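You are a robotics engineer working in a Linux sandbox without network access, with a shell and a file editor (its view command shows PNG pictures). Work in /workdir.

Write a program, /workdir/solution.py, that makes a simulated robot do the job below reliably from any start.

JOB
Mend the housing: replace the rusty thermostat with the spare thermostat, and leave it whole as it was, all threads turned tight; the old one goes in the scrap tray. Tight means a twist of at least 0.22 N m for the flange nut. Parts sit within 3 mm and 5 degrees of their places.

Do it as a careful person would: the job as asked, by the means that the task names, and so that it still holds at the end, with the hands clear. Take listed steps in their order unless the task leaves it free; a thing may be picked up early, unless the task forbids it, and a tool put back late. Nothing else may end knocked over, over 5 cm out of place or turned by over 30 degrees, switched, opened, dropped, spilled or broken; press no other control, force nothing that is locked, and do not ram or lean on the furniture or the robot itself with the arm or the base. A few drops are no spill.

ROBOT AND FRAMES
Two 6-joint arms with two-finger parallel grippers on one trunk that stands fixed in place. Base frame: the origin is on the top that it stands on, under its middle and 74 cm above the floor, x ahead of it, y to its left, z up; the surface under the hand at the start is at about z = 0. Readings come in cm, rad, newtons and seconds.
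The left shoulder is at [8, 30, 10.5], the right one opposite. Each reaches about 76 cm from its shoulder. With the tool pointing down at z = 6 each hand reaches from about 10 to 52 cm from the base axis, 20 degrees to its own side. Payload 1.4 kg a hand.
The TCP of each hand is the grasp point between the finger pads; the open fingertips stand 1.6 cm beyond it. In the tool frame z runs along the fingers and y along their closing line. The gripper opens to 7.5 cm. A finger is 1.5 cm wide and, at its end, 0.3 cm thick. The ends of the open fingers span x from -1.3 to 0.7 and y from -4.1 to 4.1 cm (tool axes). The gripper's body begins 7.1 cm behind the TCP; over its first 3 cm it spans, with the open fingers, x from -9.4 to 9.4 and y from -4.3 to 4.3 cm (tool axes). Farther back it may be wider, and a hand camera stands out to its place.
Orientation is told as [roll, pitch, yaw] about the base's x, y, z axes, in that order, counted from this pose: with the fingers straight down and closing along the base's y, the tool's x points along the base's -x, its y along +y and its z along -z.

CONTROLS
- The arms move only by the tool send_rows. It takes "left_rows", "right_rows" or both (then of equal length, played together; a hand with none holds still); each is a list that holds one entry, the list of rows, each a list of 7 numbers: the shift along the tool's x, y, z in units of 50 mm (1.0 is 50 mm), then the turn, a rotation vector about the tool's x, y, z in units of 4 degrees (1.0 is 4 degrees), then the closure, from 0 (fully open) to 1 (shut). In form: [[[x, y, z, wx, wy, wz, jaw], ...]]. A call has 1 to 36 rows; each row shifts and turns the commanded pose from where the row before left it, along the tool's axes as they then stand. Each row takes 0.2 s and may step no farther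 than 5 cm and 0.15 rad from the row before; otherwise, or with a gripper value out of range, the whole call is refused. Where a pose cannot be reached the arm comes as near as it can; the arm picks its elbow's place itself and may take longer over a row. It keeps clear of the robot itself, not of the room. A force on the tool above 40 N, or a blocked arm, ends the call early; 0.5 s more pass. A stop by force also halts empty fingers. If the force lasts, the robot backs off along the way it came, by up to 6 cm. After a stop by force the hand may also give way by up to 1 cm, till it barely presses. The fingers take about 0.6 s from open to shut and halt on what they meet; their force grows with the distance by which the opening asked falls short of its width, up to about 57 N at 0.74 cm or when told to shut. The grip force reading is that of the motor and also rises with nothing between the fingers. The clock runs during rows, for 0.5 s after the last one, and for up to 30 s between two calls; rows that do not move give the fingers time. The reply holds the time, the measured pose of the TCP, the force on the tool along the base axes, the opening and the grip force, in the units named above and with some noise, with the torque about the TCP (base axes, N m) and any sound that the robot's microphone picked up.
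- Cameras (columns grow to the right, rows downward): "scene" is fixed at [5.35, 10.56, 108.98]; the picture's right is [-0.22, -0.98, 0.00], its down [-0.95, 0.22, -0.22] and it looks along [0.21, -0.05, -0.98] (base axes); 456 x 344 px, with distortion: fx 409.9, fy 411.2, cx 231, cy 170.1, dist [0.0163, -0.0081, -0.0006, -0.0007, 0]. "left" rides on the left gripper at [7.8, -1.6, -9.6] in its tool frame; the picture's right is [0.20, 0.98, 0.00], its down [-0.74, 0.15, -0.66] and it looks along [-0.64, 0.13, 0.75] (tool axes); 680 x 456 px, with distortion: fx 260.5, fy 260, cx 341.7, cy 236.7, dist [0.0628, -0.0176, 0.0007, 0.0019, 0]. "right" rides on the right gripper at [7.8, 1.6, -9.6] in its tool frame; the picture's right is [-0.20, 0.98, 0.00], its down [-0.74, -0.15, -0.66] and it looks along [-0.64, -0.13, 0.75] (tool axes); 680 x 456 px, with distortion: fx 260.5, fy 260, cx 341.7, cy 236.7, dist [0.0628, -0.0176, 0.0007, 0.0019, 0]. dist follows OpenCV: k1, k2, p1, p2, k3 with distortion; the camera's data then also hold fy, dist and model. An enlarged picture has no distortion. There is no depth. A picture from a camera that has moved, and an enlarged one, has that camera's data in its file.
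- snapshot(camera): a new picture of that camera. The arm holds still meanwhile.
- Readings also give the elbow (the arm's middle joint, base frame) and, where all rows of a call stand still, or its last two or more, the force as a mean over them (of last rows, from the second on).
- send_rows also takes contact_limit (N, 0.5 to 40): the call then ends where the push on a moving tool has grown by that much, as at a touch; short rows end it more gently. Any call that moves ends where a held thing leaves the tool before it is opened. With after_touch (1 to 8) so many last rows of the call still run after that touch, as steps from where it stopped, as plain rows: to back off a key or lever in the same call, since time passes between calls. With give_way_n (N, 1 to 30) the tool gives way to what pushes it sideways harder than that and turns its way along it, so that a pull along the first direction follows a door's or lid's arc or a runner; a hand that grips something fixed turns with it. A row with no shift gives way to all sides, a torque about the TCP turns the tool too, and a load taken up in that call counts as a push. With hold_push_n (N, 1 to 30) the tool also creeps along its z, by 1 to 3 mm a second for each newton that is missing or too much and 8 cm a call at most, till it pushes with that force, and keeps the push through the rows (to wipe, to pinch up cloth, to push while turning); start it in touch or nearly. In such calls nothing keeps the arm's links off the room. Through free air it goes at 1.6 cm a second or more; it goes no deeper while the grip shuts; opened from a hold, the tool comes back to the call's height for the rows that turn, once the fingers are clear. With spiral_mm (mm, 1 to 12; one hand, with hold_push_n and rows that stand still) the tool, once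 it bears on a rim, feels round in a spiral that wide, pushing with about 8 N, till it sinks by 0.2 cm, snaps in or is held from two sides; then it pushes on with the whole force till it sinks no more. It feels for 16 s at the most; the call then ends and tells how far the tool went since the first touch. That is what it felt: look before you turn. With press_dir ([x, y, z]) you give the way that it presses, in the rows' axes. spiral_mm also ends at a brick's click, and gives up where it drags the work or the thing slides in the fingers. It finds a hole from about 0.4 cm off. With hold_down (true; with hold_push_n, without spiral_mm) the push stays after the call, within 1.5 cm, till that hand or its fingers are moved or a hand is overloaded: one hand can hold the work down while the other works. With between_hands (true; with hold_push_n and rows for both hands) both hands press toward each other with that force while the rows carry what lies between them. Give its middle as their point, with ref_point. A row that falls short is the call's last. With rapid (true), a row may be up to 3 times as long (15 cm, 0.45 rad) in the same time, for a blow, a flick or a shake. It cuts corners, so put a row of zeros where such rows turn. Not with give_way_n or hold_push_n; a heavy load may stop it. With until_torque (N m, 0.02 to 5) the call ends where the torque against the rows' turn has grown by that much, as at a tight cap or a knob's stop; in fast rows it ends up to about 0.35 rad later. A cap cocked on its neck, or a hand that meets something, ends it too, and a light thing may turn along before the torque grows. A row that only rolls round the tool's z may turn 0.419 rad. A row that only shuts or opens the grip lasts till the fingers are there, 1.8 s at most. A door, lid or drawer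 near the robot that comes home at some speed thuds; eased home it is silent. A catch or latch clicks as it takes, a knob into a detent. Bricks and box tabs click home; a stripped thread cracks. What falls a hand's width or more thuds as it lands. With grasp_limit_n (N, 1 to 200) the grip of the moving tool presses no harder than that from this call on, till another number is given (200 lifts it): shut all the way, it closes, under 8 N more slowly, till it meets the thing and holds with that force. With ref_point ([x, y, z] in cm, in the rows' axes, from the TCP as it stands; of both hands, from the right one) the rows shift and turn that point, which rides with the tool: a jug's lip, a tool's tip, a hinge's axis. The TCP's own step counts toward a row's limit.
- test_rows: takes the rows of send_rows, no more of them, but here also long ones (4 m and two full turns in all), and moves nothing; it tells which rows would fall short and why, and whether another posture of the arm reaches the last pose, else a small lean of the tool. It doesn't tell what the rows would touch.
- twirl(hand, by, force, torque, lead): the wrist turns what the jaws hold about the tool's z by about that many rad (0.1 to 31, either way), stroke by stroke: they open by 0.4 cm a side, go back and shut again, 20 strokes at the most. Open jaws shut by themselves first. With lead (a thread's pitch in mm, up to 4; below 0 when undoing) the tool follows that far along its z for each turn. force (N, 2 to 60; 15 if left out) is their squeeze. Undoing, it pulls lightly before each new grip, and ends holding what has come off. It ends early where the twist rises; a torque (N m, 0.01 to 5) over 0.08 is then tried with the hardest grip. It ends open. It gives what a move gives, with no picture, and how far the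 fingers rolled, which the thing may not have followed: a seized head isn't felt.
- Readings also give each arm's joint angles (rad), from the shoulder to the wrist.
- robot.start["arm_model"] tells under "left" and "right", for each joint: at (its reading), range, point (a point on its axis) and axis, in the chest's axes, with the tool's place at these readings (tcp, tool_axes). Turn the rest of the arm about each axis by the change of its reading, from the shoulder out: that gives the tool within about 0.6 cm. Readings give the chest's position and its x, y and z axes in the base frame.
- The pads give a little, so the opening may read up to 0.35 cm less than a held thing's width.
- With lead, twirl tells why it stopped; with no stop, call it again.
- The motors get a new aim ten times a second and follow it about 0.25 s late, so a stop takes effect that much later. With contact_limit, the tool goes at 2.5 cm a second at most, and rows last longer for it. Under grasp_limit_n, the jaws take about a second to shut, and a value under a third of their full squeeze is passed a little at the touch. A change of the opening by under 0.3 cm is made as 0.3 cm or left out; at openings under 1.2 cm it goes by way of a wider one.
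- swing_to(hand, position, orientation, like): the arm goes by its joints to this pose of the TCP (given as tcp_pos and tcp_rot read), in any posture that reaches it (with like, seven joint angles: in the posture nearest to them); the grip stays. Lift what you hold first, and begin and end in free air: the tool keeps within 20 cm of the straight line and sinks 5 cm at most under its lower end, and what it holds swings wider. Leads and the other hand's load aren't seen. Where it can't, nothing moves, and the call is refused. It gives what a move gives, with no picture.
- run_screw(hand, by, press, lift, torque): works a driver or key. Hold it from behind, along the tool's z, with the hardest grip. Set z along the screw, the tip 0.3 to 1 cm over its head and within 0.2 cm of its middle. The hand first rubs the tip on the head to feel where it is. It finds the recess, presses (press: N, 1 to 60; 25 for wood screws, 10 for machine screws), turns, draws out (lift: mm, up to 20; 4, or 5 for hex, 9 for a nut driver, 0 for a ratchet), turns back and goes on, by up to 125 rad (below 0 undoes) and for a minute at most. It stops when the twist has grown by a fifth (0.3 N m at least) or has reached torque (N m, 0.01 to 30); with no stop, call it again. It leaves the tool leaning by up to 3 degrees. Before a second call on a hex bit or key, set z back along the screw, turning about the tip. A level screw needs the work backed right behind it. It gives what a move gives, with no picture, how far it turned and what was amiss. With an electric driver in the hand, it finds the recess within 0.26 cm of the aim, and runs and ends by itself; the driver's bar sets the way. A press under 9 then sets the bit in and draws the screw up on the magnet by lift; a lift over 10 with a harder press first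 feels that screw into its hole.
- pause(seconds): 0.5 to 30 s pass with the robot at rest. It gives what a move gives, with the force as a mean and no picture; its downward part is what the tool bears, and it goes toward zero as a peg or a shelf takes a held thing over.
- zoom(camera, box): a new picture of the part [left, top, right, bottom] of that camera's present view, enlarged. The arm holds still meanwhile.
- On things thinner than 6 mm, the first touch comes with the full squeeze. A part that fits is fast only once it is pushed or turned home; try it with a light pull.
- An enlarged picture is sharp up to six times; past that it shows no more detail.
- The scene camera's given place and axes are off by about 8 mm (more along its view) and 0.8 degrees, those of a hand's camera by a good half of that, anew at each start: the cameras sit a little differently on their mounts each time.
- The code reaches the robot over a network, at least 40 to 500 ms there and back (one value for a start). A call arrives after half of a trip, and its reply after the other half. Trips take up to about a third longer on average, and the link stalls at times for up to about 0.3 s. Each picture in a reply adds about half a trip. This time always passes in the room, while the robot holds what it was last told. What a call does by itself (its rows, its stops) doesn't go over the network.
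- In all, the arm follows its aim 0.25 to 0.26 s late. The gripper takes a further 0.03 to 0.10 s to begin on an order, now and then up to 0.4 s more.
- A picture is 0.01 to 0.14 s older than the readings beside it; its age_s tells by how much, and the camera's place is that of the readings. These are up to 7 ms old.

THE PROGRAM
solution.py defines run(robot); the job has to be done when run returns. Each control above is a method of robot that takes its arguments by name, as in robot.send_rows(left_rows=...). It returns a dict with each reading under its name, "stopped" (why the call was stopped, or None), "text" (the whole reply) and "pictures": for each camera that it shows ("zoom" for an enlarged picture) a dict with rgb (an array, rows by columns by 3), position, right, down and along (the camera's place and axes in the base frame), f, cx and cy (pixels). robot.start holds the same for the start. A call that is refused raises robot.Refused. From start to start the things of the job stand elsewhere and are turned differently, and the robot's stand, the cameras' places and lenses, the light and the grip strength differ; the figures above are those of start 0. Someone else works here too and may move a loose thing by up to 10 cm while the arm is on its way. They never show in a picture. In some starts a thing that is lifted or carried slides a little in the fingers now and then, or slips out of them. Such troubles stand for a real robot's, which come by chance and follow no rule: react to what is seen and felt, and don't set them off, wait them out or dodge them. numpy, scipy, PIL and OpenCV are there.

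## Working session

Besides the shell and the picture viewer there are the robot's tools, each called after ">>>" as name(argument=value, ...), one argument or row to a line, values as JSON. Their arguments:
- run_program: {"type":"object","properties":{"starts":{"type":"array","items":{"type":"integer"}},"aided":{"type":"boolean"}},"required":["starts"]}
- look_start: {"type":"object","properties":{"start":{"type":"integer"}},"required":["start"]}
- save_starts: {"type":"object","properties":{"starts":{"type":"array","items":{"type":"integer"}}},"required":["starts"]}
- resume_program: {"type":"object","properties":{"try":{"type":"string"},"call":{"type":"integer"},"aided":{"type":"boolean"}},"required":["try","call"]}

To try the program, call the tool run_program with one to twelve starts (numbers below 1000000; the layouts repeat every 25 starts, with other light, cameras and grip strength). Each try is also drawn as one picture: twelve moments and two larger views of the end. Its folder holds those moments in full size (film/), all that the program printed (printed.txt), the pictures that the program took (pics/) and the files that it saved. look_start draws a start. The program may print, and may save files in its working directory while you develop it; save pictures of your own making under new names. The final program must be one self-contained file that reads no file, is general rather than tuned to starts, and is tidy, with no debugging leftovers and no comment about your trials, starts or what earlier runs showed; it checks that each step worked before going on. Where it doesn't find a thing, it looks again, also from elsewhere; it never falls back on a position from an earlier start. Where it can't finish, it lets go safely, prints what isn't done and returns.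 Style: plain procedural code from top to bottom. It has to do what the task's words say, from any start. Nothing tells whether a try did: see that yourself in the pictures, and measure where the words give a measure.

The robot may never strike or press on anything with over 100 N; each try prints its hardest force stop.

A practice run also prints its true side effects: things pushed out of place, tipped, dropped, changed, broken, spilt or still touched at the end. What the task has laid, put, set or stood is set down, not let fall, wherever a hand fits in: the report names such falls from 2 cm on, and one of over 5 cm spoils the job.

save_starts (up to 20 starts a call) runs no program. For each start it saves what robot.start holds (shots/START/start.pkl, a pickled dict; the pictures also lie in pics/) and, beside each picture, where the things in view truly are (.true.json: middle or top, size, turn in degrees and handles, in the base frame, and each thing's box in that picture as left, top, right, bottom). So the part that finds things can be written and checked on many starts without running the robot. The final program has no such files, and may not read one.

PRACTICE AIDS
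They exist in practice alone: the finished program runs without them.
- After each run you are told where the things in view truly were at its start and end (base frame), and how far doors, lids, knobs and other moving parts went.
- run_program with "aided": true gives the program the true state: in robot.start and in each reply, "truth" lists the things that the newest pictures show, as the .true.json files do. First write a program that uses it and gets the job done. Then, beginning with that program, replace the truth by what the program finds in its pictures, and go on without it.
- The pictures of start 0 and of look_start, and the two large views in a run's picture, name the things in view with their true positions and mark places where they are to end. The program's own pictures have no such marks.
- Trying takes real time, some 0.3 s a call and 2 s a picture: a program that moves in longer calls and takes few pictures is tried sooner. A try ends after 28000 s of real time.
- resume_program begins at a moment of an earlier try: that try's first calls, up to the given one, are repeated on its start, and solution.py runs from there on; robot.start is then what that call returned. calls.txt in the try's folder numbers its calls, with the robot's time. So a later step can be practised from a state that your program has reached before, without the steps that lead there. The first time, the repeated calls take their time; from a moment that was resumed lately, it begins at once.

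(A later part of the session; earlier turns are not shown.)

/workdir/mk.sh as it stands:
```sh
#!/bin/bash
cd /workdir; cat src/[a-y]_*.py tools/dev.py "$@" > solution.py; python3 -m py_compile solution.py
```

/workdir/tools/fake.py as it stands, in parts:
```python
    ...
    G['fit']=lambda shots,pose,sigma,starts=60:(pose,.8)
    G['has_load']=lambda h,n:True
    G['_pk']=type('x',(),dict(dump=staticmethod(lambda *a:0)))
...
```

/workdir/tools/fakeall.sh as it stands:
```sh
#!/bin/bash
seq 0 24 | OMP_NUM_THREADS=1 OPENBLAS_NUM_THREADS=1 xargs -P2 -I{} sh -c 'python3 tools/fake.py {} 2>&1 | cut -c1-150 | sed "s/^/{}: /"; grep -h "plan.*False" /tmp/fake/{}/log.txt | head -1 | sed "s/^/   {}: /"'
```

```bash
cd /workdir; sed -i "s/    G\['has_load'\]=lambda h,n:True/    G['has_load']=lambda h,n:True;G['gasket_clings']=lambda h:False/" tools/fake.py; timeout 570 tools/fakeall.sh 2>&1 | tail -40 | cut -c1-160
```

```text
1: 809 t1234 The thermostat is replaced and both nuts are tight.
0: 808 t1234 The thermostat is replaced and both nuts are tight.
2: 812 t1238 The thermostat is replaced and both nuts are tight.
3: 827 t1262 The thermostat is replaced and both nuts are tight.
   3:  429  636 plan old thermostat right tool [0.   0.   8.72] yaw 90.0 tilt 0.0 goal [19.5  5.5  0. ] 45 False 0.6s
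4: 828 t1266 The thermostat is replaced and both nuts are tight.
   4:  429  636 plan old thermostat right tool [ 0.   -0.55  8.86] yaw 90.0 tilt 20.0 goal [18.  14.5  0. ] 90 False 0.5s
5: 804 t1258 The thermostat is replaced and both nuts are tight.
6: 806 t1233 The thermostat is replaced and both nuts are tight.
7: 796 t1237 The thermostat is replaced and both nuts are tight.
8: 809 t1234 The thermostat is replaced and both nuts are tight.
9: 824 t1260 The thermostat is replaced and both nuts are tight.
   9:  428  636 plan old thermostat right tool [0.   0.   8.72] yaw 90.0 tilt 0.0 goal [19.5  1.   0. ] 45 False 0.6s
10: 797 t1228 The thermostat is replaced and both nuts are tight.
11: 809 t1233 The thermostat is replaced and both nuts are tight.
12: 809 t1232 The thermostat is replaced and both nuts are tight.
13: 825 t1254 The thermostat is replaced and both nuts are tight.
   13:  430  637 plan old thermostat right tool [0.   0.   8.72] yaw 90.0 tilt 0.0 goal [16.5 -0.5  0. ] 45 False 0.5s
14: 810 t1236 The thermostat is replaced and both nuts are tight.
15: 818 t1252 The thermostat is replaced and both nuts are tight.
17: 804 t1229 The thermostat is replaced and both nuts are tight.
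16: 802 t1234 The thermostat is replaced and both nuts are tight.
18: 823 t1253 The thermostat is replaced and both nuts are tight.
19: 815 t1248 The thermostat is replaced and both nuts are tight.
20: 803 t1231 The thermostat is replaced and both nuts are tight.
21: 810 t1235 The thermostat is replaced and both nuts are tight.
22: 826 t1256 The thermostat is replaced and both nuts are tight.
23: 800 t1236 The thermostat is replaced and both nuts are tight.
24: 802 t1232 The thermostat is replaced and both nuts are tight.
```

```bash
cd /workdir; ./mk.sh; cp solution.py keep/v034.py
```

```text
(no output)
```

>>> run_program(
  starts=[137,138,139,140,141,142,143,144,145,146,147,148],
)

```text
start 137: the program ran to its end; ended at 2045 s after 1106 calls; force stops 0; side effects: none; picture: runs/034_start137/film.png
truly, at the start (base frame, cm): spare thermostat middle [19.6, -6.7, 2.5], turned -113.0 degrees; green gasket middle [34.0, -11.0, 6.8], turned -90.0 degrees; outlet elbow middle [35.1, -11.0, 10.9], turned -90.0 degrees; flange nut middle [34.0, -6.7, 8.2], turned -90.0 degrees; flange nut middle [34.0, -15.3, 8.2], turned -90.0 degrees; scrap top [28.0, 20.3, 0.4], turned -106.0 degrees; gasket rest middle [26.0, -31.0, 0.6], turned -90.0 degrees; scrap tray middle [28.0, 20.3, 1.1], turned -106.0 degrees; spanner rest middle [42.4, 10.3, 0.6], turned -71.0 degrees; bench spanner middle [42.4, 10.3, 1.4], turned -71.0 degrees; thermostat holder middle [29.0, 7.0, 1.7], turned -90.0 degrees; leaflet middle [66.4, -4.7, 13.3], turned -82.0 degrees
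truly, at the end (base frame, cm): green gasket middle [33.9, -11.1, 6.8], turned -90.0 degrees; outlet elbow middle [35.1, -11.0, 10.9], turned -91.0 degrees; flange nut middle [34.0, -6.7, 8.2], turned 37.0 degrees; flange nut middle [34.0, -15.3, 8.2], turned -54.0 degrees; rusty thermostat middle [28.6, 20.1, 2.9], turned -26.0 degrees; scrap top [28.0, 20.3, 0.4], turned -106.0 degrees; gasket rest middle [26.0, -31.0, 0.6], turned -90.0 degrees; scrap tray middle [28.0, 20.3, 1.1], turned -106.0 degrees; thermostat holder middle [29.0, 7.0, 1.7], turned -90.0 degrees; spanner rest middle [42.4, 10.3, 0.6], turned -71.0 degrees; bench spanner middle [42.4, 10.3, 1.4], turned -71.0 degrees
1104 t2037 The thermostat is replaced and both nuts are tight.

start 138: the program ran to its end; ended at 1748 s after 1101 calls; force stops 0; side effects: none; picture: runs/034_start138/film.png
truly, at the start (base frame, cm): spare thermostat middle [19.7, -20.1, 2.5], turned 65.0 degrees; green gasket middle [29.0, -16.0, 6.8], turned -90.0 degrees; outlet elbow middle [30.1, -16.0, 10.9], turned -90.0 degrees; flange nut middle [29.0, -11.7, 8.2], turned -90.0 degrees; flange nut middle [29.0, -20.3, 8.2], turned -90.0 degrees; scrap top [22.5, 21.0, 0.4], turned -120.0 degrees; spanner rest middle [35.6, 13.2, 0.6], turned -76.0 degrees; bench spanner middle [35.6, 13.2, 1.4], turned -76.0 degrees; scrap tray middle [22.5, 21.0, 1.1], turned -120.0 degrees; gasket rest middle [21.0, -36.0, 0.6], turned -90.0 degrees; leaflet middle [52.2, -4.4, 13.3], turned -85.0 degrees; thermostat holder middle [24.0, 2.0, 1.7], turned -90.0 degrees
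truly, at the end (base frame, cm): green gasket middle [28.9, -16.0, 6.8], turned -90.0 degrees; outlet elbow middle [30.1, -16.1, 10.9], turned -91.0 degrees; flange nut middle [29.0, -11.7, 8.2], turned 98.0 degrees; flange nut middle [29.0, -20.3, 8.2], turned -60.0 degrees; rusty thermostat middle [22.8, 20.9, 2.9], turned -20.0 degrees; scrap top [22.5, 21.0, 0.4], turned -120.0 degrees; gasket rest middle [21.0, -36.0, 0.6], turned -90.0 degrees; scrap tray middle [22.5, 21.0, 1.1], turned -120.0 degrees; spanner rest middle [35.6, 13.2, 0.6], turned -76.0 degrees; bench spanner middle [35.6, 13.2, 1.4], turned -76.0 degrees; thermostat holder middle [24.0, 2.0, 1.7], turned -90.0 degrees; leaflet middle [52.2, -4.4, 13.3], turned -85.0 degrees
1099 t1741 The thermostat is replaced and both nuts are tight.

start 139: the program ran to its end; ended at 2142 s after 1220 calls; force stops 0; side effects: none; picture: runs/034_start139/film.png
truly, at the start (base frame, cm): spare thermostat middle [21.8, -2.7, 2.5], turned -167.0 degrees; green gasket middle [34.0, -11.0, 6.8], turned -90.0 degrees; outlet elbow middle [35.1, -11.0, 10.9], turned -90.0 degrees; flange nut middle [34.0, -6.7, 8.2], turned -90.0 degrees; flange nut middle [34.0, -15.3, 8.2], turned -90.0 degrees; scrap top [26.3, 21.0, 0.4], turned -108.0 degrees; gasket rest middle [26.0, -31.0, 0.6], turned -90.0 degrees; scrap tray middle [26.3, 21.0, 1.1], turned -108.0 degrees; leaflet middle [59.9, -24.7, 13.3], turned -101.0 degrees; bench spanner middle [47.0, 11.9, 1.4], turned -127.0 degrees; spanner rest middle [47.0, 11.9, 0.6], turned -127.0 degrees; thermostat holder middle [29.0, 7.0, 1.7], turned -90.0 degrees
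truly, at the end (base frame, cm): green gasket middle [33.9, -11.0, 6.8], turned -90.0 degrees; outlet elbow middle [35.1, -10.9, 10.9], turned -91.0 degrees; flange nut middle [34.0, -6.7, 8.2], turned 40.0 degrees; flange nut middle [34.0, -15.3, 8.2], turned -57.0 degrees; rusty thermostat middle [26.8, 18.1, 2.9], turned -117.0 degrees; scrap top [26.3, 21.0, 0.4], turned -108.0 degrees; gasket rest middle [26.0, -31.0, 0.6], turned -90.0 degrees; scrap tray middle [26.3, 21.0, 1.1], turned -108.0 degrees; thermostat holder middle [29.0, 7.0, 1.7], turned -90.0 degrees; bench spanner middle [47.0, 11.9, 1.4], turned -127.0 degrees; spanner rest middle [47.0, 11.9, 0.6], turned -127.0 degrees; leaflet middle [59.9, -24.7, 13.3], turned -101.0 degrees
484 t867 Trying again: the gasket didn't stay where it was put
577 t994 Trying again: the old thermostat doesn't get down to its place
1218 t2134 The thermostat is replaced and both nuts are tight.

start 140: the program ran to its end; ended at 1743 s after 1216 calls; force stops 0; side effects: none; picture: runs/034_start140/film.png
truly, at the start (base frame, cm): spare thermostat middle [20.9, -5.8, 2.5], turned -22.0 degrees; green gasket middle [34.0, -1.0, 6.8], turned -90.0 degrees; outlet elbow middle [35.1, -1.0, 10.9], turned -90.0 degrees; flange nut middle [34.0, 3.3, 8.2], turned -90.0 degrees; flange nut middle [34.0, -5.3, 8.2], turned -90.0 degrees; scrap top [30.6, 37.4, 0.4], turned -110.0 degrees; bench spanner middle [44.5, 25.3, 1.4], turned -97.0 degrees; spanner rest middle [44.5, 25.3, 0.6], turned -97.0 degrees; scrap tray middle [30.6, 37.4, 1.1], turned -110.0 degrees; thermostat holder middle [29.0, 17.0, 1.7], turned -90.0 degrees; gasket rest middle [26.0, -21.0, 0.6], turned -90.0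 degrees; leaflet middle [66.2, 5.7, 13.3], turned -94.0 degrees
truly, at the end (base frame, cm): green gasket middle [34.1, -1.0, 6.8], turned 90.0 degrees; outlet elbow middle [35.1, -0.9, 10.9], turned -91.0 degrees; flange nut middle [34.0, 3.3, 8.2], turned -9.0 degrees; flange nut middle [34.0, -5.3, 8.2], turned -34.0 degrees; rusty thermostat middle [30.7, 37.2, 2.9], turned 10.0 degrees; scrap top [30.6, 37.4, 0.4], turned -110.0 degrees; scrap tray middle [30.6, 37.4, 1.1], turned -110.0 degrees; gasket rest middle [26.0, -21.0, 0.6], turned -90.0 degrees; thermostat holder middle [29.0, 17.0, 1.7], turned -90.0 degrees; bench spanner middle [44.5, 25.3, 1.4], turned -97.0 degrees; spanner rest middle [44.5, 25.3, 0.6], turned -97.0 degrees
621 t851 Trying again: the left hand was stopped: stopped in row 5 (left hand): the held thing left the tool; the commanded pose is now the measured one
1214 t1737 The thermostat is replaced and both nuts are tight.

start 141: the program ran to its end; ended at 1886 s after 1104 calls; force stops 0; side effects: none; picture: runs/034_start141/film.png
truly, at the start (base frame, cm): spare thermostat middle [13.2, -15.8, 2.5], turned -141.0 degrees; green gasket middle [34.0, -21.0, 6.8], turned -90.0 degrees; outlet elbow middle [35.1, -21.0, 10.9], turned -90.0 degrees; flange nut middle [34.0, -16.7, 8.2], turned -90.0 degrees; flange nut middle [34.0, -25.3, 8.2], turned -90.0 degrees; scrap top [30.9, 16.7, 0.4], turned -99.0 degrees; leaflet middle [56.8, -30.0, 13.3], turned -103.0 degrees; scrap tray middle [30.9, 16.7, 1.1], turned -99.0 degrees; gasket rest middle [26.0, -41.0, 0.6], turned -90.0 degrees; spanner rest middle [43.5, 6.3, 0.6], turned -96.0 degrees; bench spanner middle [43.5, 6.3, 1.4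], turned -96.0 degrees; thermostat holder middle [29.0, -3.0, 1.7], turned -90.0 degrees
truly, at the end (base frame, cm): green gasket middle [34.0, -21.0, 6.8], turned -90.0 degrees; outlet elbow middle [35.1, -21.0, 10.9], turned -91.0 degrees; flange nut middle [34.0, -16.7, 8.2], turned 35.0 degrees; flange nut middle [34.0, -25.3, 8.2], turned -130.0 degrees; rusty thermostat middle [30.8, 14.9, 2.9], turned 122.0 degrees; scrap top [30.9, 16.7, 0.4], turned -99.0 degrees; gasket rest middle [26.0, -41.0, 0.6], turned -90.0 degrees; leaflet middle [56.8, -30.0, 13.3], turned -103.0 degrees; scrap tray middle [30.9, 16.7, 1.1], turned -99.0 degrees; thermostat holder middle [29.0, -3.0, 1.7], turned -90.0 degrees; spanner rest middle [43.5, 6.3, 0.6], turned -96.0 degrees; bench spanner middle [43.5, 6.3, 1.4], turned -96.0 degrees
1102 t1879 The thermostat is replaced and both nuts are tight.

start 142: the program ran to its end; ended at 990 s after 578 calls; force stops 0; side effects: none; picture: runs/034_start142/film.png
truly, at the start (base frame, cm): spare thermostat middle [20.2, -18.4, 2.5], turned -81.0 degrees; green gasket middle [34.0, -16.0, 6.8], turned -90.0 degrees; outlet elbow middle [35.1, -16.0, 10.9], turned -90.0 degrees; flange nut middle [34.0, -20.3, 8.2], turned -90.0 degrees; gasket rest middle [26.0, -36.0, 0.6], turned -90.0 degrees; leaflet middle [61.0, -24.3, 13.3], turned -97.0 degrees; spanner rest middle [44.7, 8.9, 0.6], turned -62.0 degrees; bench spanner middle [44.7, 8.9, 1.4], turned -62.0 degrees; thermostat holder middle [29.0, 2.0, 1.7], turned -90.0 degrees; scrap tray middle [15.4, 12.6, 1.1], turned -74.0 degrees
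truly, at the end (base frame, cm): spare thermostat middle [20.2, -18.4, 2.5], turned -81.0 degrees; green gasket middle [34.0, -16.0, 6.8], turned -90.0 degrees; outlet elbow middle [19.8, -6.3, 4.0], turned -93.0 degrees; flange nut middle [33.8, 10.0, 0.4], turned 10.0 degrees; flange nut middle [33.4, -30.2, 0.4], turned -34.0 degrees; rusty thermostat middle [34.0, -16.0, 6.0], turned -90.0 degrees; scrap top [15.4, 12.6, 0.4], turned -74.0 degrees; gasket rest middle [26.0, -36.0, 0.6], turned -90.0 degrees; scrap tray middle [15.4, 12.6, 1.1], turned -74.0 degrees; leaflet middle [61.0, -24.3, 13.3], turned -97.0 degrees; spanner rest middle [44.7, 8.9, 0.6], turned -62.0 degrees; bench spanner middle [44.7, 8.9, 1.4], turned -62.0 degrees; thermostat holder middle [29.0, 2.0, 1.7], turned -90.0 degrees
438 t749 Trying again: the gasket isn't where it was
451 t777 Trying again: the gasket isn't where it was
463 t795 Trying again: the gasket isn't where it was
480 t819 Trying again: the gasket isn't where it was
491 t840 Trying again: the gasket isn't where it was
505 t861 Trying again: the gasket isn't where it was
516 t881 Trying again: the gasket isn't where it was
527 t899 Trying again: the gasket isn't where it was
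543 t922 Trying again: the gasket isn't where it was
554 t944 Trying again: the gasket isn't where it was
565 t962 Trying again: the gasket isn't where it was
576 t984 Trying again: the gasket isn't where it was
576 t984 Stopping: it went wrong too often. Not done: lay the gasket on its rest; put the old thermostat in the tray; fit the spare thermostat; fit the gasket; fit the elbow; fit and tighten the left nut; fit and tighten the right nut; check that both nuts have stayed tight.

start 143: the program ran to its end; ended at 1911 s after 1215 calls; force stops 0; side effects: none; picture: runs/034_start143/film.png
truly, at the start (base frame, cm): spare thermostat middle [17.8, 9.1, 2.5], turned 90.0 degrees; green gasket middle [34.0, -1.0, 6.8], turned -90.0 degrees; outlet elbow middle [35.1, -1.0, 10.9], turned -90.0 degrees; flange nut middle [34.0, 3.3, 8.2], turned -90.0 degrees; flange nut middle [34.0, -5.3, 8.2], turned -90.0 degrees; bench spanner middle [41.2, 21.3, 1.4], turned -88.0 degrees; spanner rest middle [41.2, 21.3, 0.6], turned -88.0 degrees; scrap tray middle [28.7, 36.5, 1.1], turned -57.0 degrees; thermostat holder middle [29.0, 17.0, 1.7], turned -90.0 degrees; gasket rest middle [26.0, -21.0, 0.6], turned -90.0 degrees; leaflet middle [59.8, -10.5, 13.3], turned -80.0 degrees
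truly, at the end (base frame, cm): green gasket middle [34.0, -1.0, 6.8], turned -90.0 degrees; outlet elbow middle [35.1, -1.0, 10.9], turned -91.0 degrees; flange nut middle [34.0, 3.3, 8.2], turned -69.0 degrees; flange nut middle [34.0, -5.3, 8.2], turned -41.0 degrees; rusty thermostat middle [28.8, 36.5, 2.9], turned 3.0 degrees; scrap top [28.7, 36.5, 0.4], turned -57.0 degrees; scrap tray middle [28.7, 36.5, 1.1], turned -57.0 degrees; gasket rest middle [26.0, -21.0, 0.6], turned -90.0 degrees; thermostat holder middle [29.0, 17.0, 1.7], turned -90.0 degrees; bench spanner middle [41.2, 21.3, 1.4], turned -88.0 degrees; spanner rest middle [41.2, 21.3, 0.6], turned -88.0 degrees; leaflet middle [59.8, -10.5, 13.3], turned -80.0 degrees
506 t746 Trying again: the spare thermostat isn't where it was
546 t814 Trying again: the spare thermostat isn't where it was
560 t857 Trying again: the spare thermostat isn't where it was
614 t989 Trying again: the spare thermostat didn't stay where it was put
1213 t1905 The thermostat is replaced and both nuts are tight.

start 144: the program ran to its end; ended at 1720 s after 1172 calls; force stops 0; side effects: none; picture: runs/034_start144/film.png
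truly, at the start (base frame, cm): spare thermostat middle [19.3, 4.7, 2.5], turned 87.0 degrees; green gasket middle [34.0, -6.0, 6.8], turned -90.0 degrees; outlet elbow middle [35.1, -6.0, 10.9], turned -90.0 degrees; scrap tray middle [31.0, 25.0, 1.1], turned -96.0 degrees; bench spanner middle [43.1, 19.5, 1.4], turned -101.0 degrees; spanner rest middle [43.1, 19.5, 0.6], turned -101.0 degrees; gasket rest middle [26.0, -26.0, 0.6], turned -90.0 degrees; thermostat holder middle [29.0, 12.0, 1.7], turned -90.0 degrees; leaflet middle [62.8, -14.5, 13.3], turned -75.0 degrees
truly, at the end (base frame, cm): green gasket middle [34.0, -6.0, 6.8], turned -91.0 degrees; outlet elbow middle [35.1, -6.0, 10.9], turned -91.0 degrees; flange nut middle [34.0, -1.7, 8.2], turned 138.0 degrees; scrap tray middle [31.0, 25.0, 1.1], turned -96.0 degrees; gasket rest middle [26.0, -26.0, 0.6], turned -90.0 degrees; bench spanner middle [43.1, 19.5, 1.4], turned -101.0 degrees; spanner rest middle [43.1, 19.5, 0.6], turned -101.0 degrees; thermostat holder middle [29.0, 12.0, 1.7], turned -90.0 degrees; leaflet middle [62.8, -14.5, 13.3], turned -75.0 degrees
457 t684 Trying again: the fingers don't have the gasket
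469 t706 Trying again: the gasket isn't where it was
1170 t1712 The thermostat is replaced and both nuts are tight.

start 145: the program ran to its end; ended at 2012 s after 1198 calls; force stops 1, the hardest at 40 N; side effects: none; picture: runs/034_start145/film.png
truly, at the start (base frame, cm): spare thermostat middle [20.6, -13.1, 2.5], turned 18.0 degrees; green gasket middle [34.0, -16.0, 6.8], turned -90.0 degrees; outlet elbow middle [35.1, -16.0, 10.9], turned -90.0 degrees; flange nut middle [34.0, -20.3, 8.2], turned -90.0 degrees; scrap top [15.1, 7.1, 0.4], turned -60.0 degrees; gasket rest middle [26.0, -36.0, 0.6], turned -90.0 degrees; spanner rest middle [41.0, 6.5, 0.6], turned -86.0 degrees; bench spanner middle [41.0, 6.5, 1.4], turned -86.0 degrees; thermostat holder middle [29.0, 2.0, 1.7], turned -90.0 degrees; leaflet middle [65.3, -5.0, 13.3], turned -75.0 degrees; scrap tray middle [15.1, 7.1, 1.1], turned -60.0 degrees
truly, at the end (base frame, cm): green gasket middle [33.9, -16.0, 6.8], turned -90.0 degrees; outlet elbow middle [35.1, -16.0, 10.9], turned -91.0 degrees; flange nut middle [34.0, -11.7, 8.2], turned -24.0 degrees; flange nut middle [34.0, -20.3, 8.2], turned -123.0 degrees; rusty thermostat middle [15.1, 7.0, 2.9], turned -99.0 degrees; scrap top [15.1, 7.1, 0.4], turned -60.0 degrees; gasket rest middle [26.0, -36.0, 0.6], turned -90.0 degrees; scrap tray middle [15.1, 7.1, 1.1], turned -60.0 degrees; spanner rest middle [41.0, 6.5, 0.6], turned -86.0 degrees; thermostat holder middle [29.0, 2.0, 1.7], turned -90.0 degrees; bench spanner middle [41.0, 6.5, 1.4], turned -86.0 degrees
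1196 t2004 The thermostat is replaced and both nuts are tight.

start 146: the program ran to its end; ended at 1681 s after 1158 calls; force stops 0; side effects: none; picture: runs/034_start146/film.png
truly, at the start (base frame, cm): spare thermostat middle [22.4, -14.2, 2.5], turned -96.0 degrees; green gasket middle [34.0, -11.0, 6.8], turned -90.0 degrees; outlet elbow middle [35.1, -11.0, 10.9], turned -90.0 degrees; flange nut middle [34.0, -6.7, 8.2], turned -90.0 degrees; flange nut middle [34.0, -15.3, 8.2], turned -90.0 degrees; scrap top [29.1, 21.9, 0.4], turned -62.0 degrees; scrap tray middle [29.1, 21.9, 1.1], turned -62.0 degrees; bench spanner middle [41.8, 16.8, 1.4], turned -93.0 degrees; spanner rest middle [41.8, 16.8, 0.6], turned -93.0 degrees; gasket rest middle [26.0, -31.0, 0.6], turned -90.0 degrees; thermostat holder middle [29.0, 7.0, 1.7], turned -90.0 degrees; leaflet middle [63.9, -11.7, 13.3], turned -72.0 degrees
truly, at the end (base frame, cm): green gasket middle [33.9, -11.1, 6.8], turned -90.0 degrees; outlet elbow middle [35.1, -11.0, 10.9], turned -91.0 degrees; flange nut middle [34.0, -6.7, 8.2], turned 38.0 degrees; flange nut middle [34.0, -15.3, 8.2], turned -59.0 degrees; rusty thermostat middle [29.8, 21.7, 2.9], turned -22.0 degrees; scrap top [29.1, 21.9, 0.4], turned -62.0 degrees; gasket rest middle [26.0, -31.0, 0.6], turned -90.0 degrees; scrap tray middle [29.1, 21.9, 1.1], turned -62.0 degrees; bench spanner middle [41.8, 16.8, 1.4], turned -93.0 degrees; spanner rest middle [41.8, 16.8, 0.6], turned -93.0 degrees; thermostat holder middle [29.0, 7.0, 1.7], turned -90.0 degrees
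1156 t1674 The thermostat is replaced and both nuts are tight.

start 147: the program ran to its end; ended at 1806 s after 1144 calls; force stops 0; side effects: none; picture: runs/034_start147/film.png
truly, at the start (base frame, cm): spare thermostat middle [22.3, -1.8, 2.5], turned -13.0 degrees; green gasket middle [34.0, -1.0, 6.8], turned -90.0 degrees; outlet elbow middle [35.1, -1.0, 10.9], turned -90.0 degrees; flange nut middle [34.0, 3.3, 8.2], turned -90.0 degrees; flange nut middle [34.0, -5.3, 8.2], turned -90.0 degrees; scrap top [31.1, 31.8, 0.4], turned -97.0 degrees; scrap tray middle [31.1, 31.8, 1.1], turned -97.0 degrees; bench spanner middle [43.6, 21.0, 1.4], turned -89.0 degrees; spanner rest middle [43.6, 21.0, 0.6], turned -89.0 degrees; thermostat holder middle [29.0, 17.0, 1.7], turned -90.0 degrees; gasket rest middle [26.0, -21.0, 0.6], turned -90.0 degrees; leaflet middle [59.7, 5.6, 13.3], turned -96.0 degrees
truly, at the end (base frame, cm): green gasket middle [34.1, -1.0, 6.8], turned -90.0 degrees; outlet elbow middle [35.1, -1.0, 10.9], turned -91.0 degrees; flange nut middle [34.0, 3.3, 8.2], turned -2.0 degrees; flange nut middle [34.0, -5.3, 8.2], turned -35.0 degrees; rusty thermostat middle [31.2, 31.8, 2.9], turned 3.0 degrees; scrap top [31.1, 31.8, 0.4], turned -97.0 degrees; scrap tray middle [31.1, 31.8, 1.1], turned -97.0 degrees; gasket rest middle [26.0, -21.0, 0.6], turned -90.0 degrees; thermostat holder middle [29.0, 17.0, 1.7], turned -90.0 degrees; bench spanner middle [43.6, 21.0, 1.4], turned -89.0 degrees; spanner rest middle [43.6, 21.0, 0.6], turned -89.0 degrees
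1142 t1800 The thermostat is replaced and both nuts are tight.

start 148: the program ran to its end; ended at 2119 s after 1219 calls; force stops 0; side effects: none; picture: runs/034_start148/film.png
truly, at the start (base frame, cm): spare thermostat middle [13.6, -10.5, 2.5], turned 31.0 degrees; green gasket middle [29.0, -11.0, 6.8], turned -90.0 degrees; outlet elbow middle [30.1, -11.0, 10.9], turned -90.0 degrees; flange nut middle [29.0, -6.7, 8.2], turned -90.0 degrees; flange nut middle [29.0, -15.3, 8.2], turned -90.0 degrees; scrap top [21.3, 22.2, 0.4], turned -115.0 degrees; bench spanner middle [41.7, 14.1, 1.4], turned -95.0 degrees; spanner rest middle [41.7, 14.1, 0.6], turned -95.0 degrees; leaflet middle [56.5, -19.2, 13.3], turned -101.0 degrees; gasket rest middle [21.0, -31.0, 0.6], turned -90.0 degrees; scrap tray middle [21.3, 22.2, 1.1], turned -115.0 degrees; thermostat holder middle [24.0, 7.0, 1.7], turned -90.0 degrees
truly, at the end (base frame, cm): green gasket middle [28.9, -11.1, 6.8], turned -90.0 degrees; outlet elbow middle [30.1, -10.9, 10.9], turned -90.0 degrees; flange nut middle [29.0, -6.7, 8.2], turned 97.0 degrees; flange nut middle [29.0, -15.3, 8.2], turned -112.0 degrees; rusty thermostat middle [21.3, 22.2, 2.9], turned -56.0 degrees; scrap top [21.3, 22.2, 0.4], turned -115.0 degrees; gasket rest middle [21.0, -31.0, 0.6], turned -90.0 degrees; scrap tray middle [21.3, 22.2, 1.1], turned -115.0 degrees; bench spanner middle [41.7, 14.1, 1.4], turned -95.0 degrees; spanner rest middle [41.7, 14.1, 0.6], turned -95.0 degrees; thermostat holder middle [24.0, 7.0, 1.7], turned -90.0 degrees; leaflet middle [56.5, -19.2, 13.3], turned -101.0 degrees
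1217 t2111 The thermostat is replaced and both nuts are tight.
```

```bash
cd /workdir; awk '$1>=400 && $1<=465' runs/034_start142/log.txt | cut -c1-190
```

```text
 400  703   meas elbow True f89 m0.79 [ 0.   -0.01 -0.  ] [ 0.  -0.1  0.1] -> [-0.03  0.    6.95] yaw -0.0 tilt 0.2
 405  709 move r [ 0.01 -0.07  9.69] yaw 0.1 tilt 0.2 F [-0.5  0.7  0. ] T [ 0.03 -0.03 -0.05] w 6.4
 408  713 move r [ 0.05 -0.09 11.09] yaw -0.2 tilt 0.5 F [ 0.1 -0.6 -1.8] T [0.05 0.07 0.  ] w 5.33
 409  713   loc right True f91 m0.67 [ 0.03  0.01 -0.04] [ 0.1 -0.   0. ]
 410  713   meas elbow True f92 m0.78 [-0.03 -0.08  0.01] [-0.1  0.2  0.1] -> [ 0.05 -0.07  8.37] yaw 0.0 tilt 0.6
 413  721   loc right True f96 m0.65 [ 0.04 -0.01  0.01] [ 0.1 -0.  -0.1]
 414  721   meas elbow True f97 m0.85 [-0.1  -0.02 -0.02] [ 0.1  0.1 -3.5] -> [-0.13 -0.19  9.67] yaw 5.0 tilt 1.3
 415  721 strip_gasket r [ 0.03 -0.15 12.36] yaw 8.3 tilt 1.3 F [-0.3 -1.1 -2.9] T [ 0.05  0.01 -0.06] w 5.32
 416  725 move r [ 0.11  0.01 12.04] yaw -0.1 tilt 0.5 F [6.6 2.  1.5] T [0.01 0.12 0.07] w 5.32
 417  725   meas elbow True f101 m0.83 [-0.03 -0.01  0.  ] [-0.   0.2  0.1] -> [-0.07  0.01  9.35] yaw -3.3 tilt 0.7
 417  725 pick r [ 0.09  0.01 12.04] yaw -0.0 tilt 0.8 F [6.6 2.  1.5] T [0.01 0.12 0.07] w 5.32
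 417  725 plan elbow right tool [ 0.09  0.01 12.04] yaw -0.0 tilt 0.8 goal [18.  -6.5  0. ] -3 True 0.0s
 417  725 CHECK set_down
 419  730 travel r [-15.17   9.84   7.95] yaw 0.2 tilt 0.5 F [ 0.1 -0.3 -1.5] T [-0.01  0.06 -0.02] w 5.32
 420  730   loc right True f103 m0.77 [-0.   -0.01  0.07] [-0.  -0.  -0.1]
 422  730   meas elbow True f104 m0.85 [ 0.   -0.    0.01] [-0.  -0.1 -0.1] -> [-15.3    9.8    5.32] yaw -3.2 tilt 0.3
 423  734 move r [-15.09   9.89   3.85] yaw -0.1 tilt 0.4 F [1.2 1.  0. ] T [-0.05  0.09  0.  ] w 5.32
 424  734   meas elbow True f105 m0.83 [-0.01 -0.02  0.03] [-0.1 -0.1  0.1] -> [-15.22   9.85   1.19] yaw -3.4 tilt 0.0
 425  735 move r [-15.16   9.83   3.17] yaw -0.1 tilt 0.5 F [-0.1  0.9 -0.7] T [-0.06  0.07 -0.04] w 5.32
 427  738 press_down r [-15.25   9.76   2.85] yaw 0.1 tilt 0.5 F [ 2.   2.5 -0.8] T [ 0.07 -0.01 -0.05] w 5.32
 429  740 let_go r [-15.17   9.86   5.27] yaw 0.1 tilt 0.6 F [ 1.7  2.5 -1.7] T [ 0.05 -0.05 -0.03] w 6.42
 430  740   loc right True f107 m0.69 [0.03 0.09 0.03] [0.2 0.  0. ]
 431  740   meas elbow True f108 m0.72 [0.   0.08 0.02] [ 0.7  0.3 -0.2] -> [-15.38   9.81   0.19] yaw -3.4 tilt 0.0
 431  740 set_down r [-15.13   9.96   5.3 ] yaw 0.1 tilt 0.7 F [ 1.7  2.5 -1.7] T [ 0.05 -0.05 -0.03] w 6.42
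 431  740 CHECK STEP bring ('gasket',)
 431  740 plan gasket right tool [ 4.29  0.1  10.73] yaw 0.5 tilt 8.6 goal [ 25.88 -36.43   0.98] 0 True 0.1s
 431  740 CHECK pick
 435  749 travel r [ 4.36  0.02 13.28] yaw 0.4 tilt 8.7 F [2.5 1.3 0.8] T [ 0.04  0.03 -0.06] w 3.42
 436  749   loc right True f110 m0.88 [ 0.01  0.05 -0.06] [-0.  -0.1  0. ]
 437  749   meas gasket False f111 m0.16 [0. 0. 0.] [0. 0. 0.] -> [0.04 0.06 8.72] yaw 0.5 tilt 8.6
 438  749   meas gasket False f112 m0.26 [0. 0. 0.] [0. 0. 0.] -> [0.04 0.06 8.72] yaw 0.5 tilt 8.6
 438  749 Trying again: the gasket isn't where it was
 441  755 travel r [-3.49 -1.77 17.1 ] yaw 25.8 tilt 4.0 F [-1.1 -1.2 -1.6] T [-0.03 -0.02 -0.01] w 3.42
 442  755   loc right True f113 m0.76 [ 0.03 -0.03  0.01] [-0.1 -0.2 -0.1]
 446  755 spot gasket f114-173 (array([ 36.32, -15.02,   2.14]), 7, 'tilt', 25)
 446  755 plan gasket None 0.4s
 446  755 CHECK stand_up gasket [2.84 1.18 2.14] yaw 6.6 tilt 25.4
 446  755 standing right take [7.46 1.22 4.15] yaw 14.2 tilt 24.2 ('goal', '[ -0.93 -32.26   0.51] yaw 29.2 tilt 0.7', 'tool', '[  3.35 -29.87   1.7 ] yaw 29.2 tilt 20.0') 0.3s
 446  755 CHECK pick
 449  777 travel r [ 8.16 -0.17  7.44] yaw 14.1 tilt 23.5 F [-5.5 -0.2 -0.8] T [ 0.06 -0.06  0.02] w 3.42
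 450  777   loc right True f174 m0.68 [ 0.14  0.01 -0.03] [ 0.  -0.4  0.1]
 451  777   meas gasket False f175 m0.27 [0. 0. 0.] [0. 0. 0.] -> [2.84 1.18 2.14] yaw 6.6 tilt 25.4
 451  777 Trying again: the gasket isn't where it was
 454  782 travel r [-0.65 -0.6  17.08] yaw 25.5 tilt 4.0 F [0.7 0.5 0.3] T [ 0.02 -0.02  0.01] w 3.42
 455  782   loc right True f176 m0.69 [-0.12  0.06 -0.  ] [0.1 0.2 0.1]
 457  782 spot gasket f177-204 (array([ 37.84, -14.84,  -0.  ]), 180, 'tilt', 0)
 457  782 plan gasket right tool [9.14 1.26 1.63] yaw -0.8 tilt 10.0 goal [ 25.88 -36.43   0.98] -180 True 0.1s
 457  782 CHECK pick
 461  795 travel r [10.27  1.32  7.18] yaw -0.3 tilt 4.2 F [-4.5 -1.9 -1.4] T [-0.04 -0.04 -0.02] w 3.42
 462  795   meas gasket False f205 m0.14 [0. 0. 0.] [0. 0. 0.] -> [ 4.37  1.33 -0.  ] yaw 179.1 tilt 0.1
 463  795   meas gasket False f206 m0.10 [0. 0. 0.] [0. 0. 0.] -> [ 4.37  1.33 -0.  ] yaw 179.1 tilt 0.1
 463  795 Trying again: the gasket isn't where it was
```

```bash
cd /workdir; grep -n -B8 -A6 "40 N\|force on" runs/034_start145/log.txt | cut -c1-220 | head -50
```

```text
416- 695 1098 insert r [-0.09  4.43 10.48] yaw 119.9 tilt 0.5 F [ 0.2 -0.5  1.8] T [0.02 0.06 0.  ] w 1.22
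417- 697 1104 turn to 60 z8.42 r [-0.01  4.45 10.4 ] yaw 60.2 tilt 0.4 F [-3.  -1.6  0.1] T [-0.01  0.    0.05] w 1.2
418- 700 1111 turn to 60 z8.40 r [-0.04  4.44 10.27] yaw 60.2 tilt 0.5 F [-0.1 -0.1 -0.2] T [0.15 0.04 0.06] w 1.2
419- 703 1118 turn to 60 z8.38 r [-0.01  4.47 10.28] yaw 60.2 tilt 0.4 F [-4.7 -4.2 -0.2] T [ 0.26 -0.09  0.07] w 1.2
420- 706 1125 turn to 60 z8.36 r [ 0.04  4.5  10.1 ] yaw 60.3 tilt 0.2 F [-1.7 -0.8  0. ] T [-0.07 -0.06  0.06] w 1.48
421- 708 1128 lifts_off False r [ 0.07  4.5  10.18] yaw 60.3 tilt 0.3 F [5.5 2.5 2.2] T [0.   0.12 0.  ] w 1.47
422- 708 1128 CHECK tighten
423- 711 1136 turn to 60 z8.34 r [ 0.02  4.44 10.22] yaw 60.1 tilt 0.4 F [-1.   0.8  2. ] T [0.03 0.02 0.06] w 1.2
424: 714 1141 STOP stopped in row 1 (right hand): the force on the tool passed its limit at 40 N (the readings are from after the stop); the commanded pose is now the measured one []
425- 714 1141 turn to 60 z8.34 r [-0.27  4.39 10.26] yaw 119.9 tilt 0.3 F [-1.9 -1.  -0.8] T [-0.03 -0.03  0.04] w 1.2
426- 715 1143 turn to 118 z8.34 r [-0.22  4.37 10.26] yaw 118.6 tilt 0.4 F [-2.9 -0.4  0.3] T [-0.03 -0.03  0.04] w 1.2
427- 716 1144 turn to 117 z8.34 r [-0.2   4.37 10.28] yaw 117.2 tilt 0.3 F [0.7 1.3 0.6] T [-0.05  0.04  0.04] w 1.2
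428- 717 1145 turn to 115 z8.33 r [-0.2   4.36 10.25] yaw 115.5 tilt 0.4 F [-3.2  0.2 -0.1] T [-0.05 -0.15  0.1 ] w 1.2
429- 718 1146 turn to 114 z8.33 r [-0.18  4.4  10.25] yaw 114.3 tilt 0.2 F [-2.  -2.6 -0.4] T [0.1  0.07 0.  ] w 1.2
430- 719 1148 turn to 112 z8.33 r [-0.17  4.38 10.25] yaw 112.6 tilt 0.2 F [-1.8 -1.1 -0.1] T [ 0.01  0.11 -0.01] w 1.2
```

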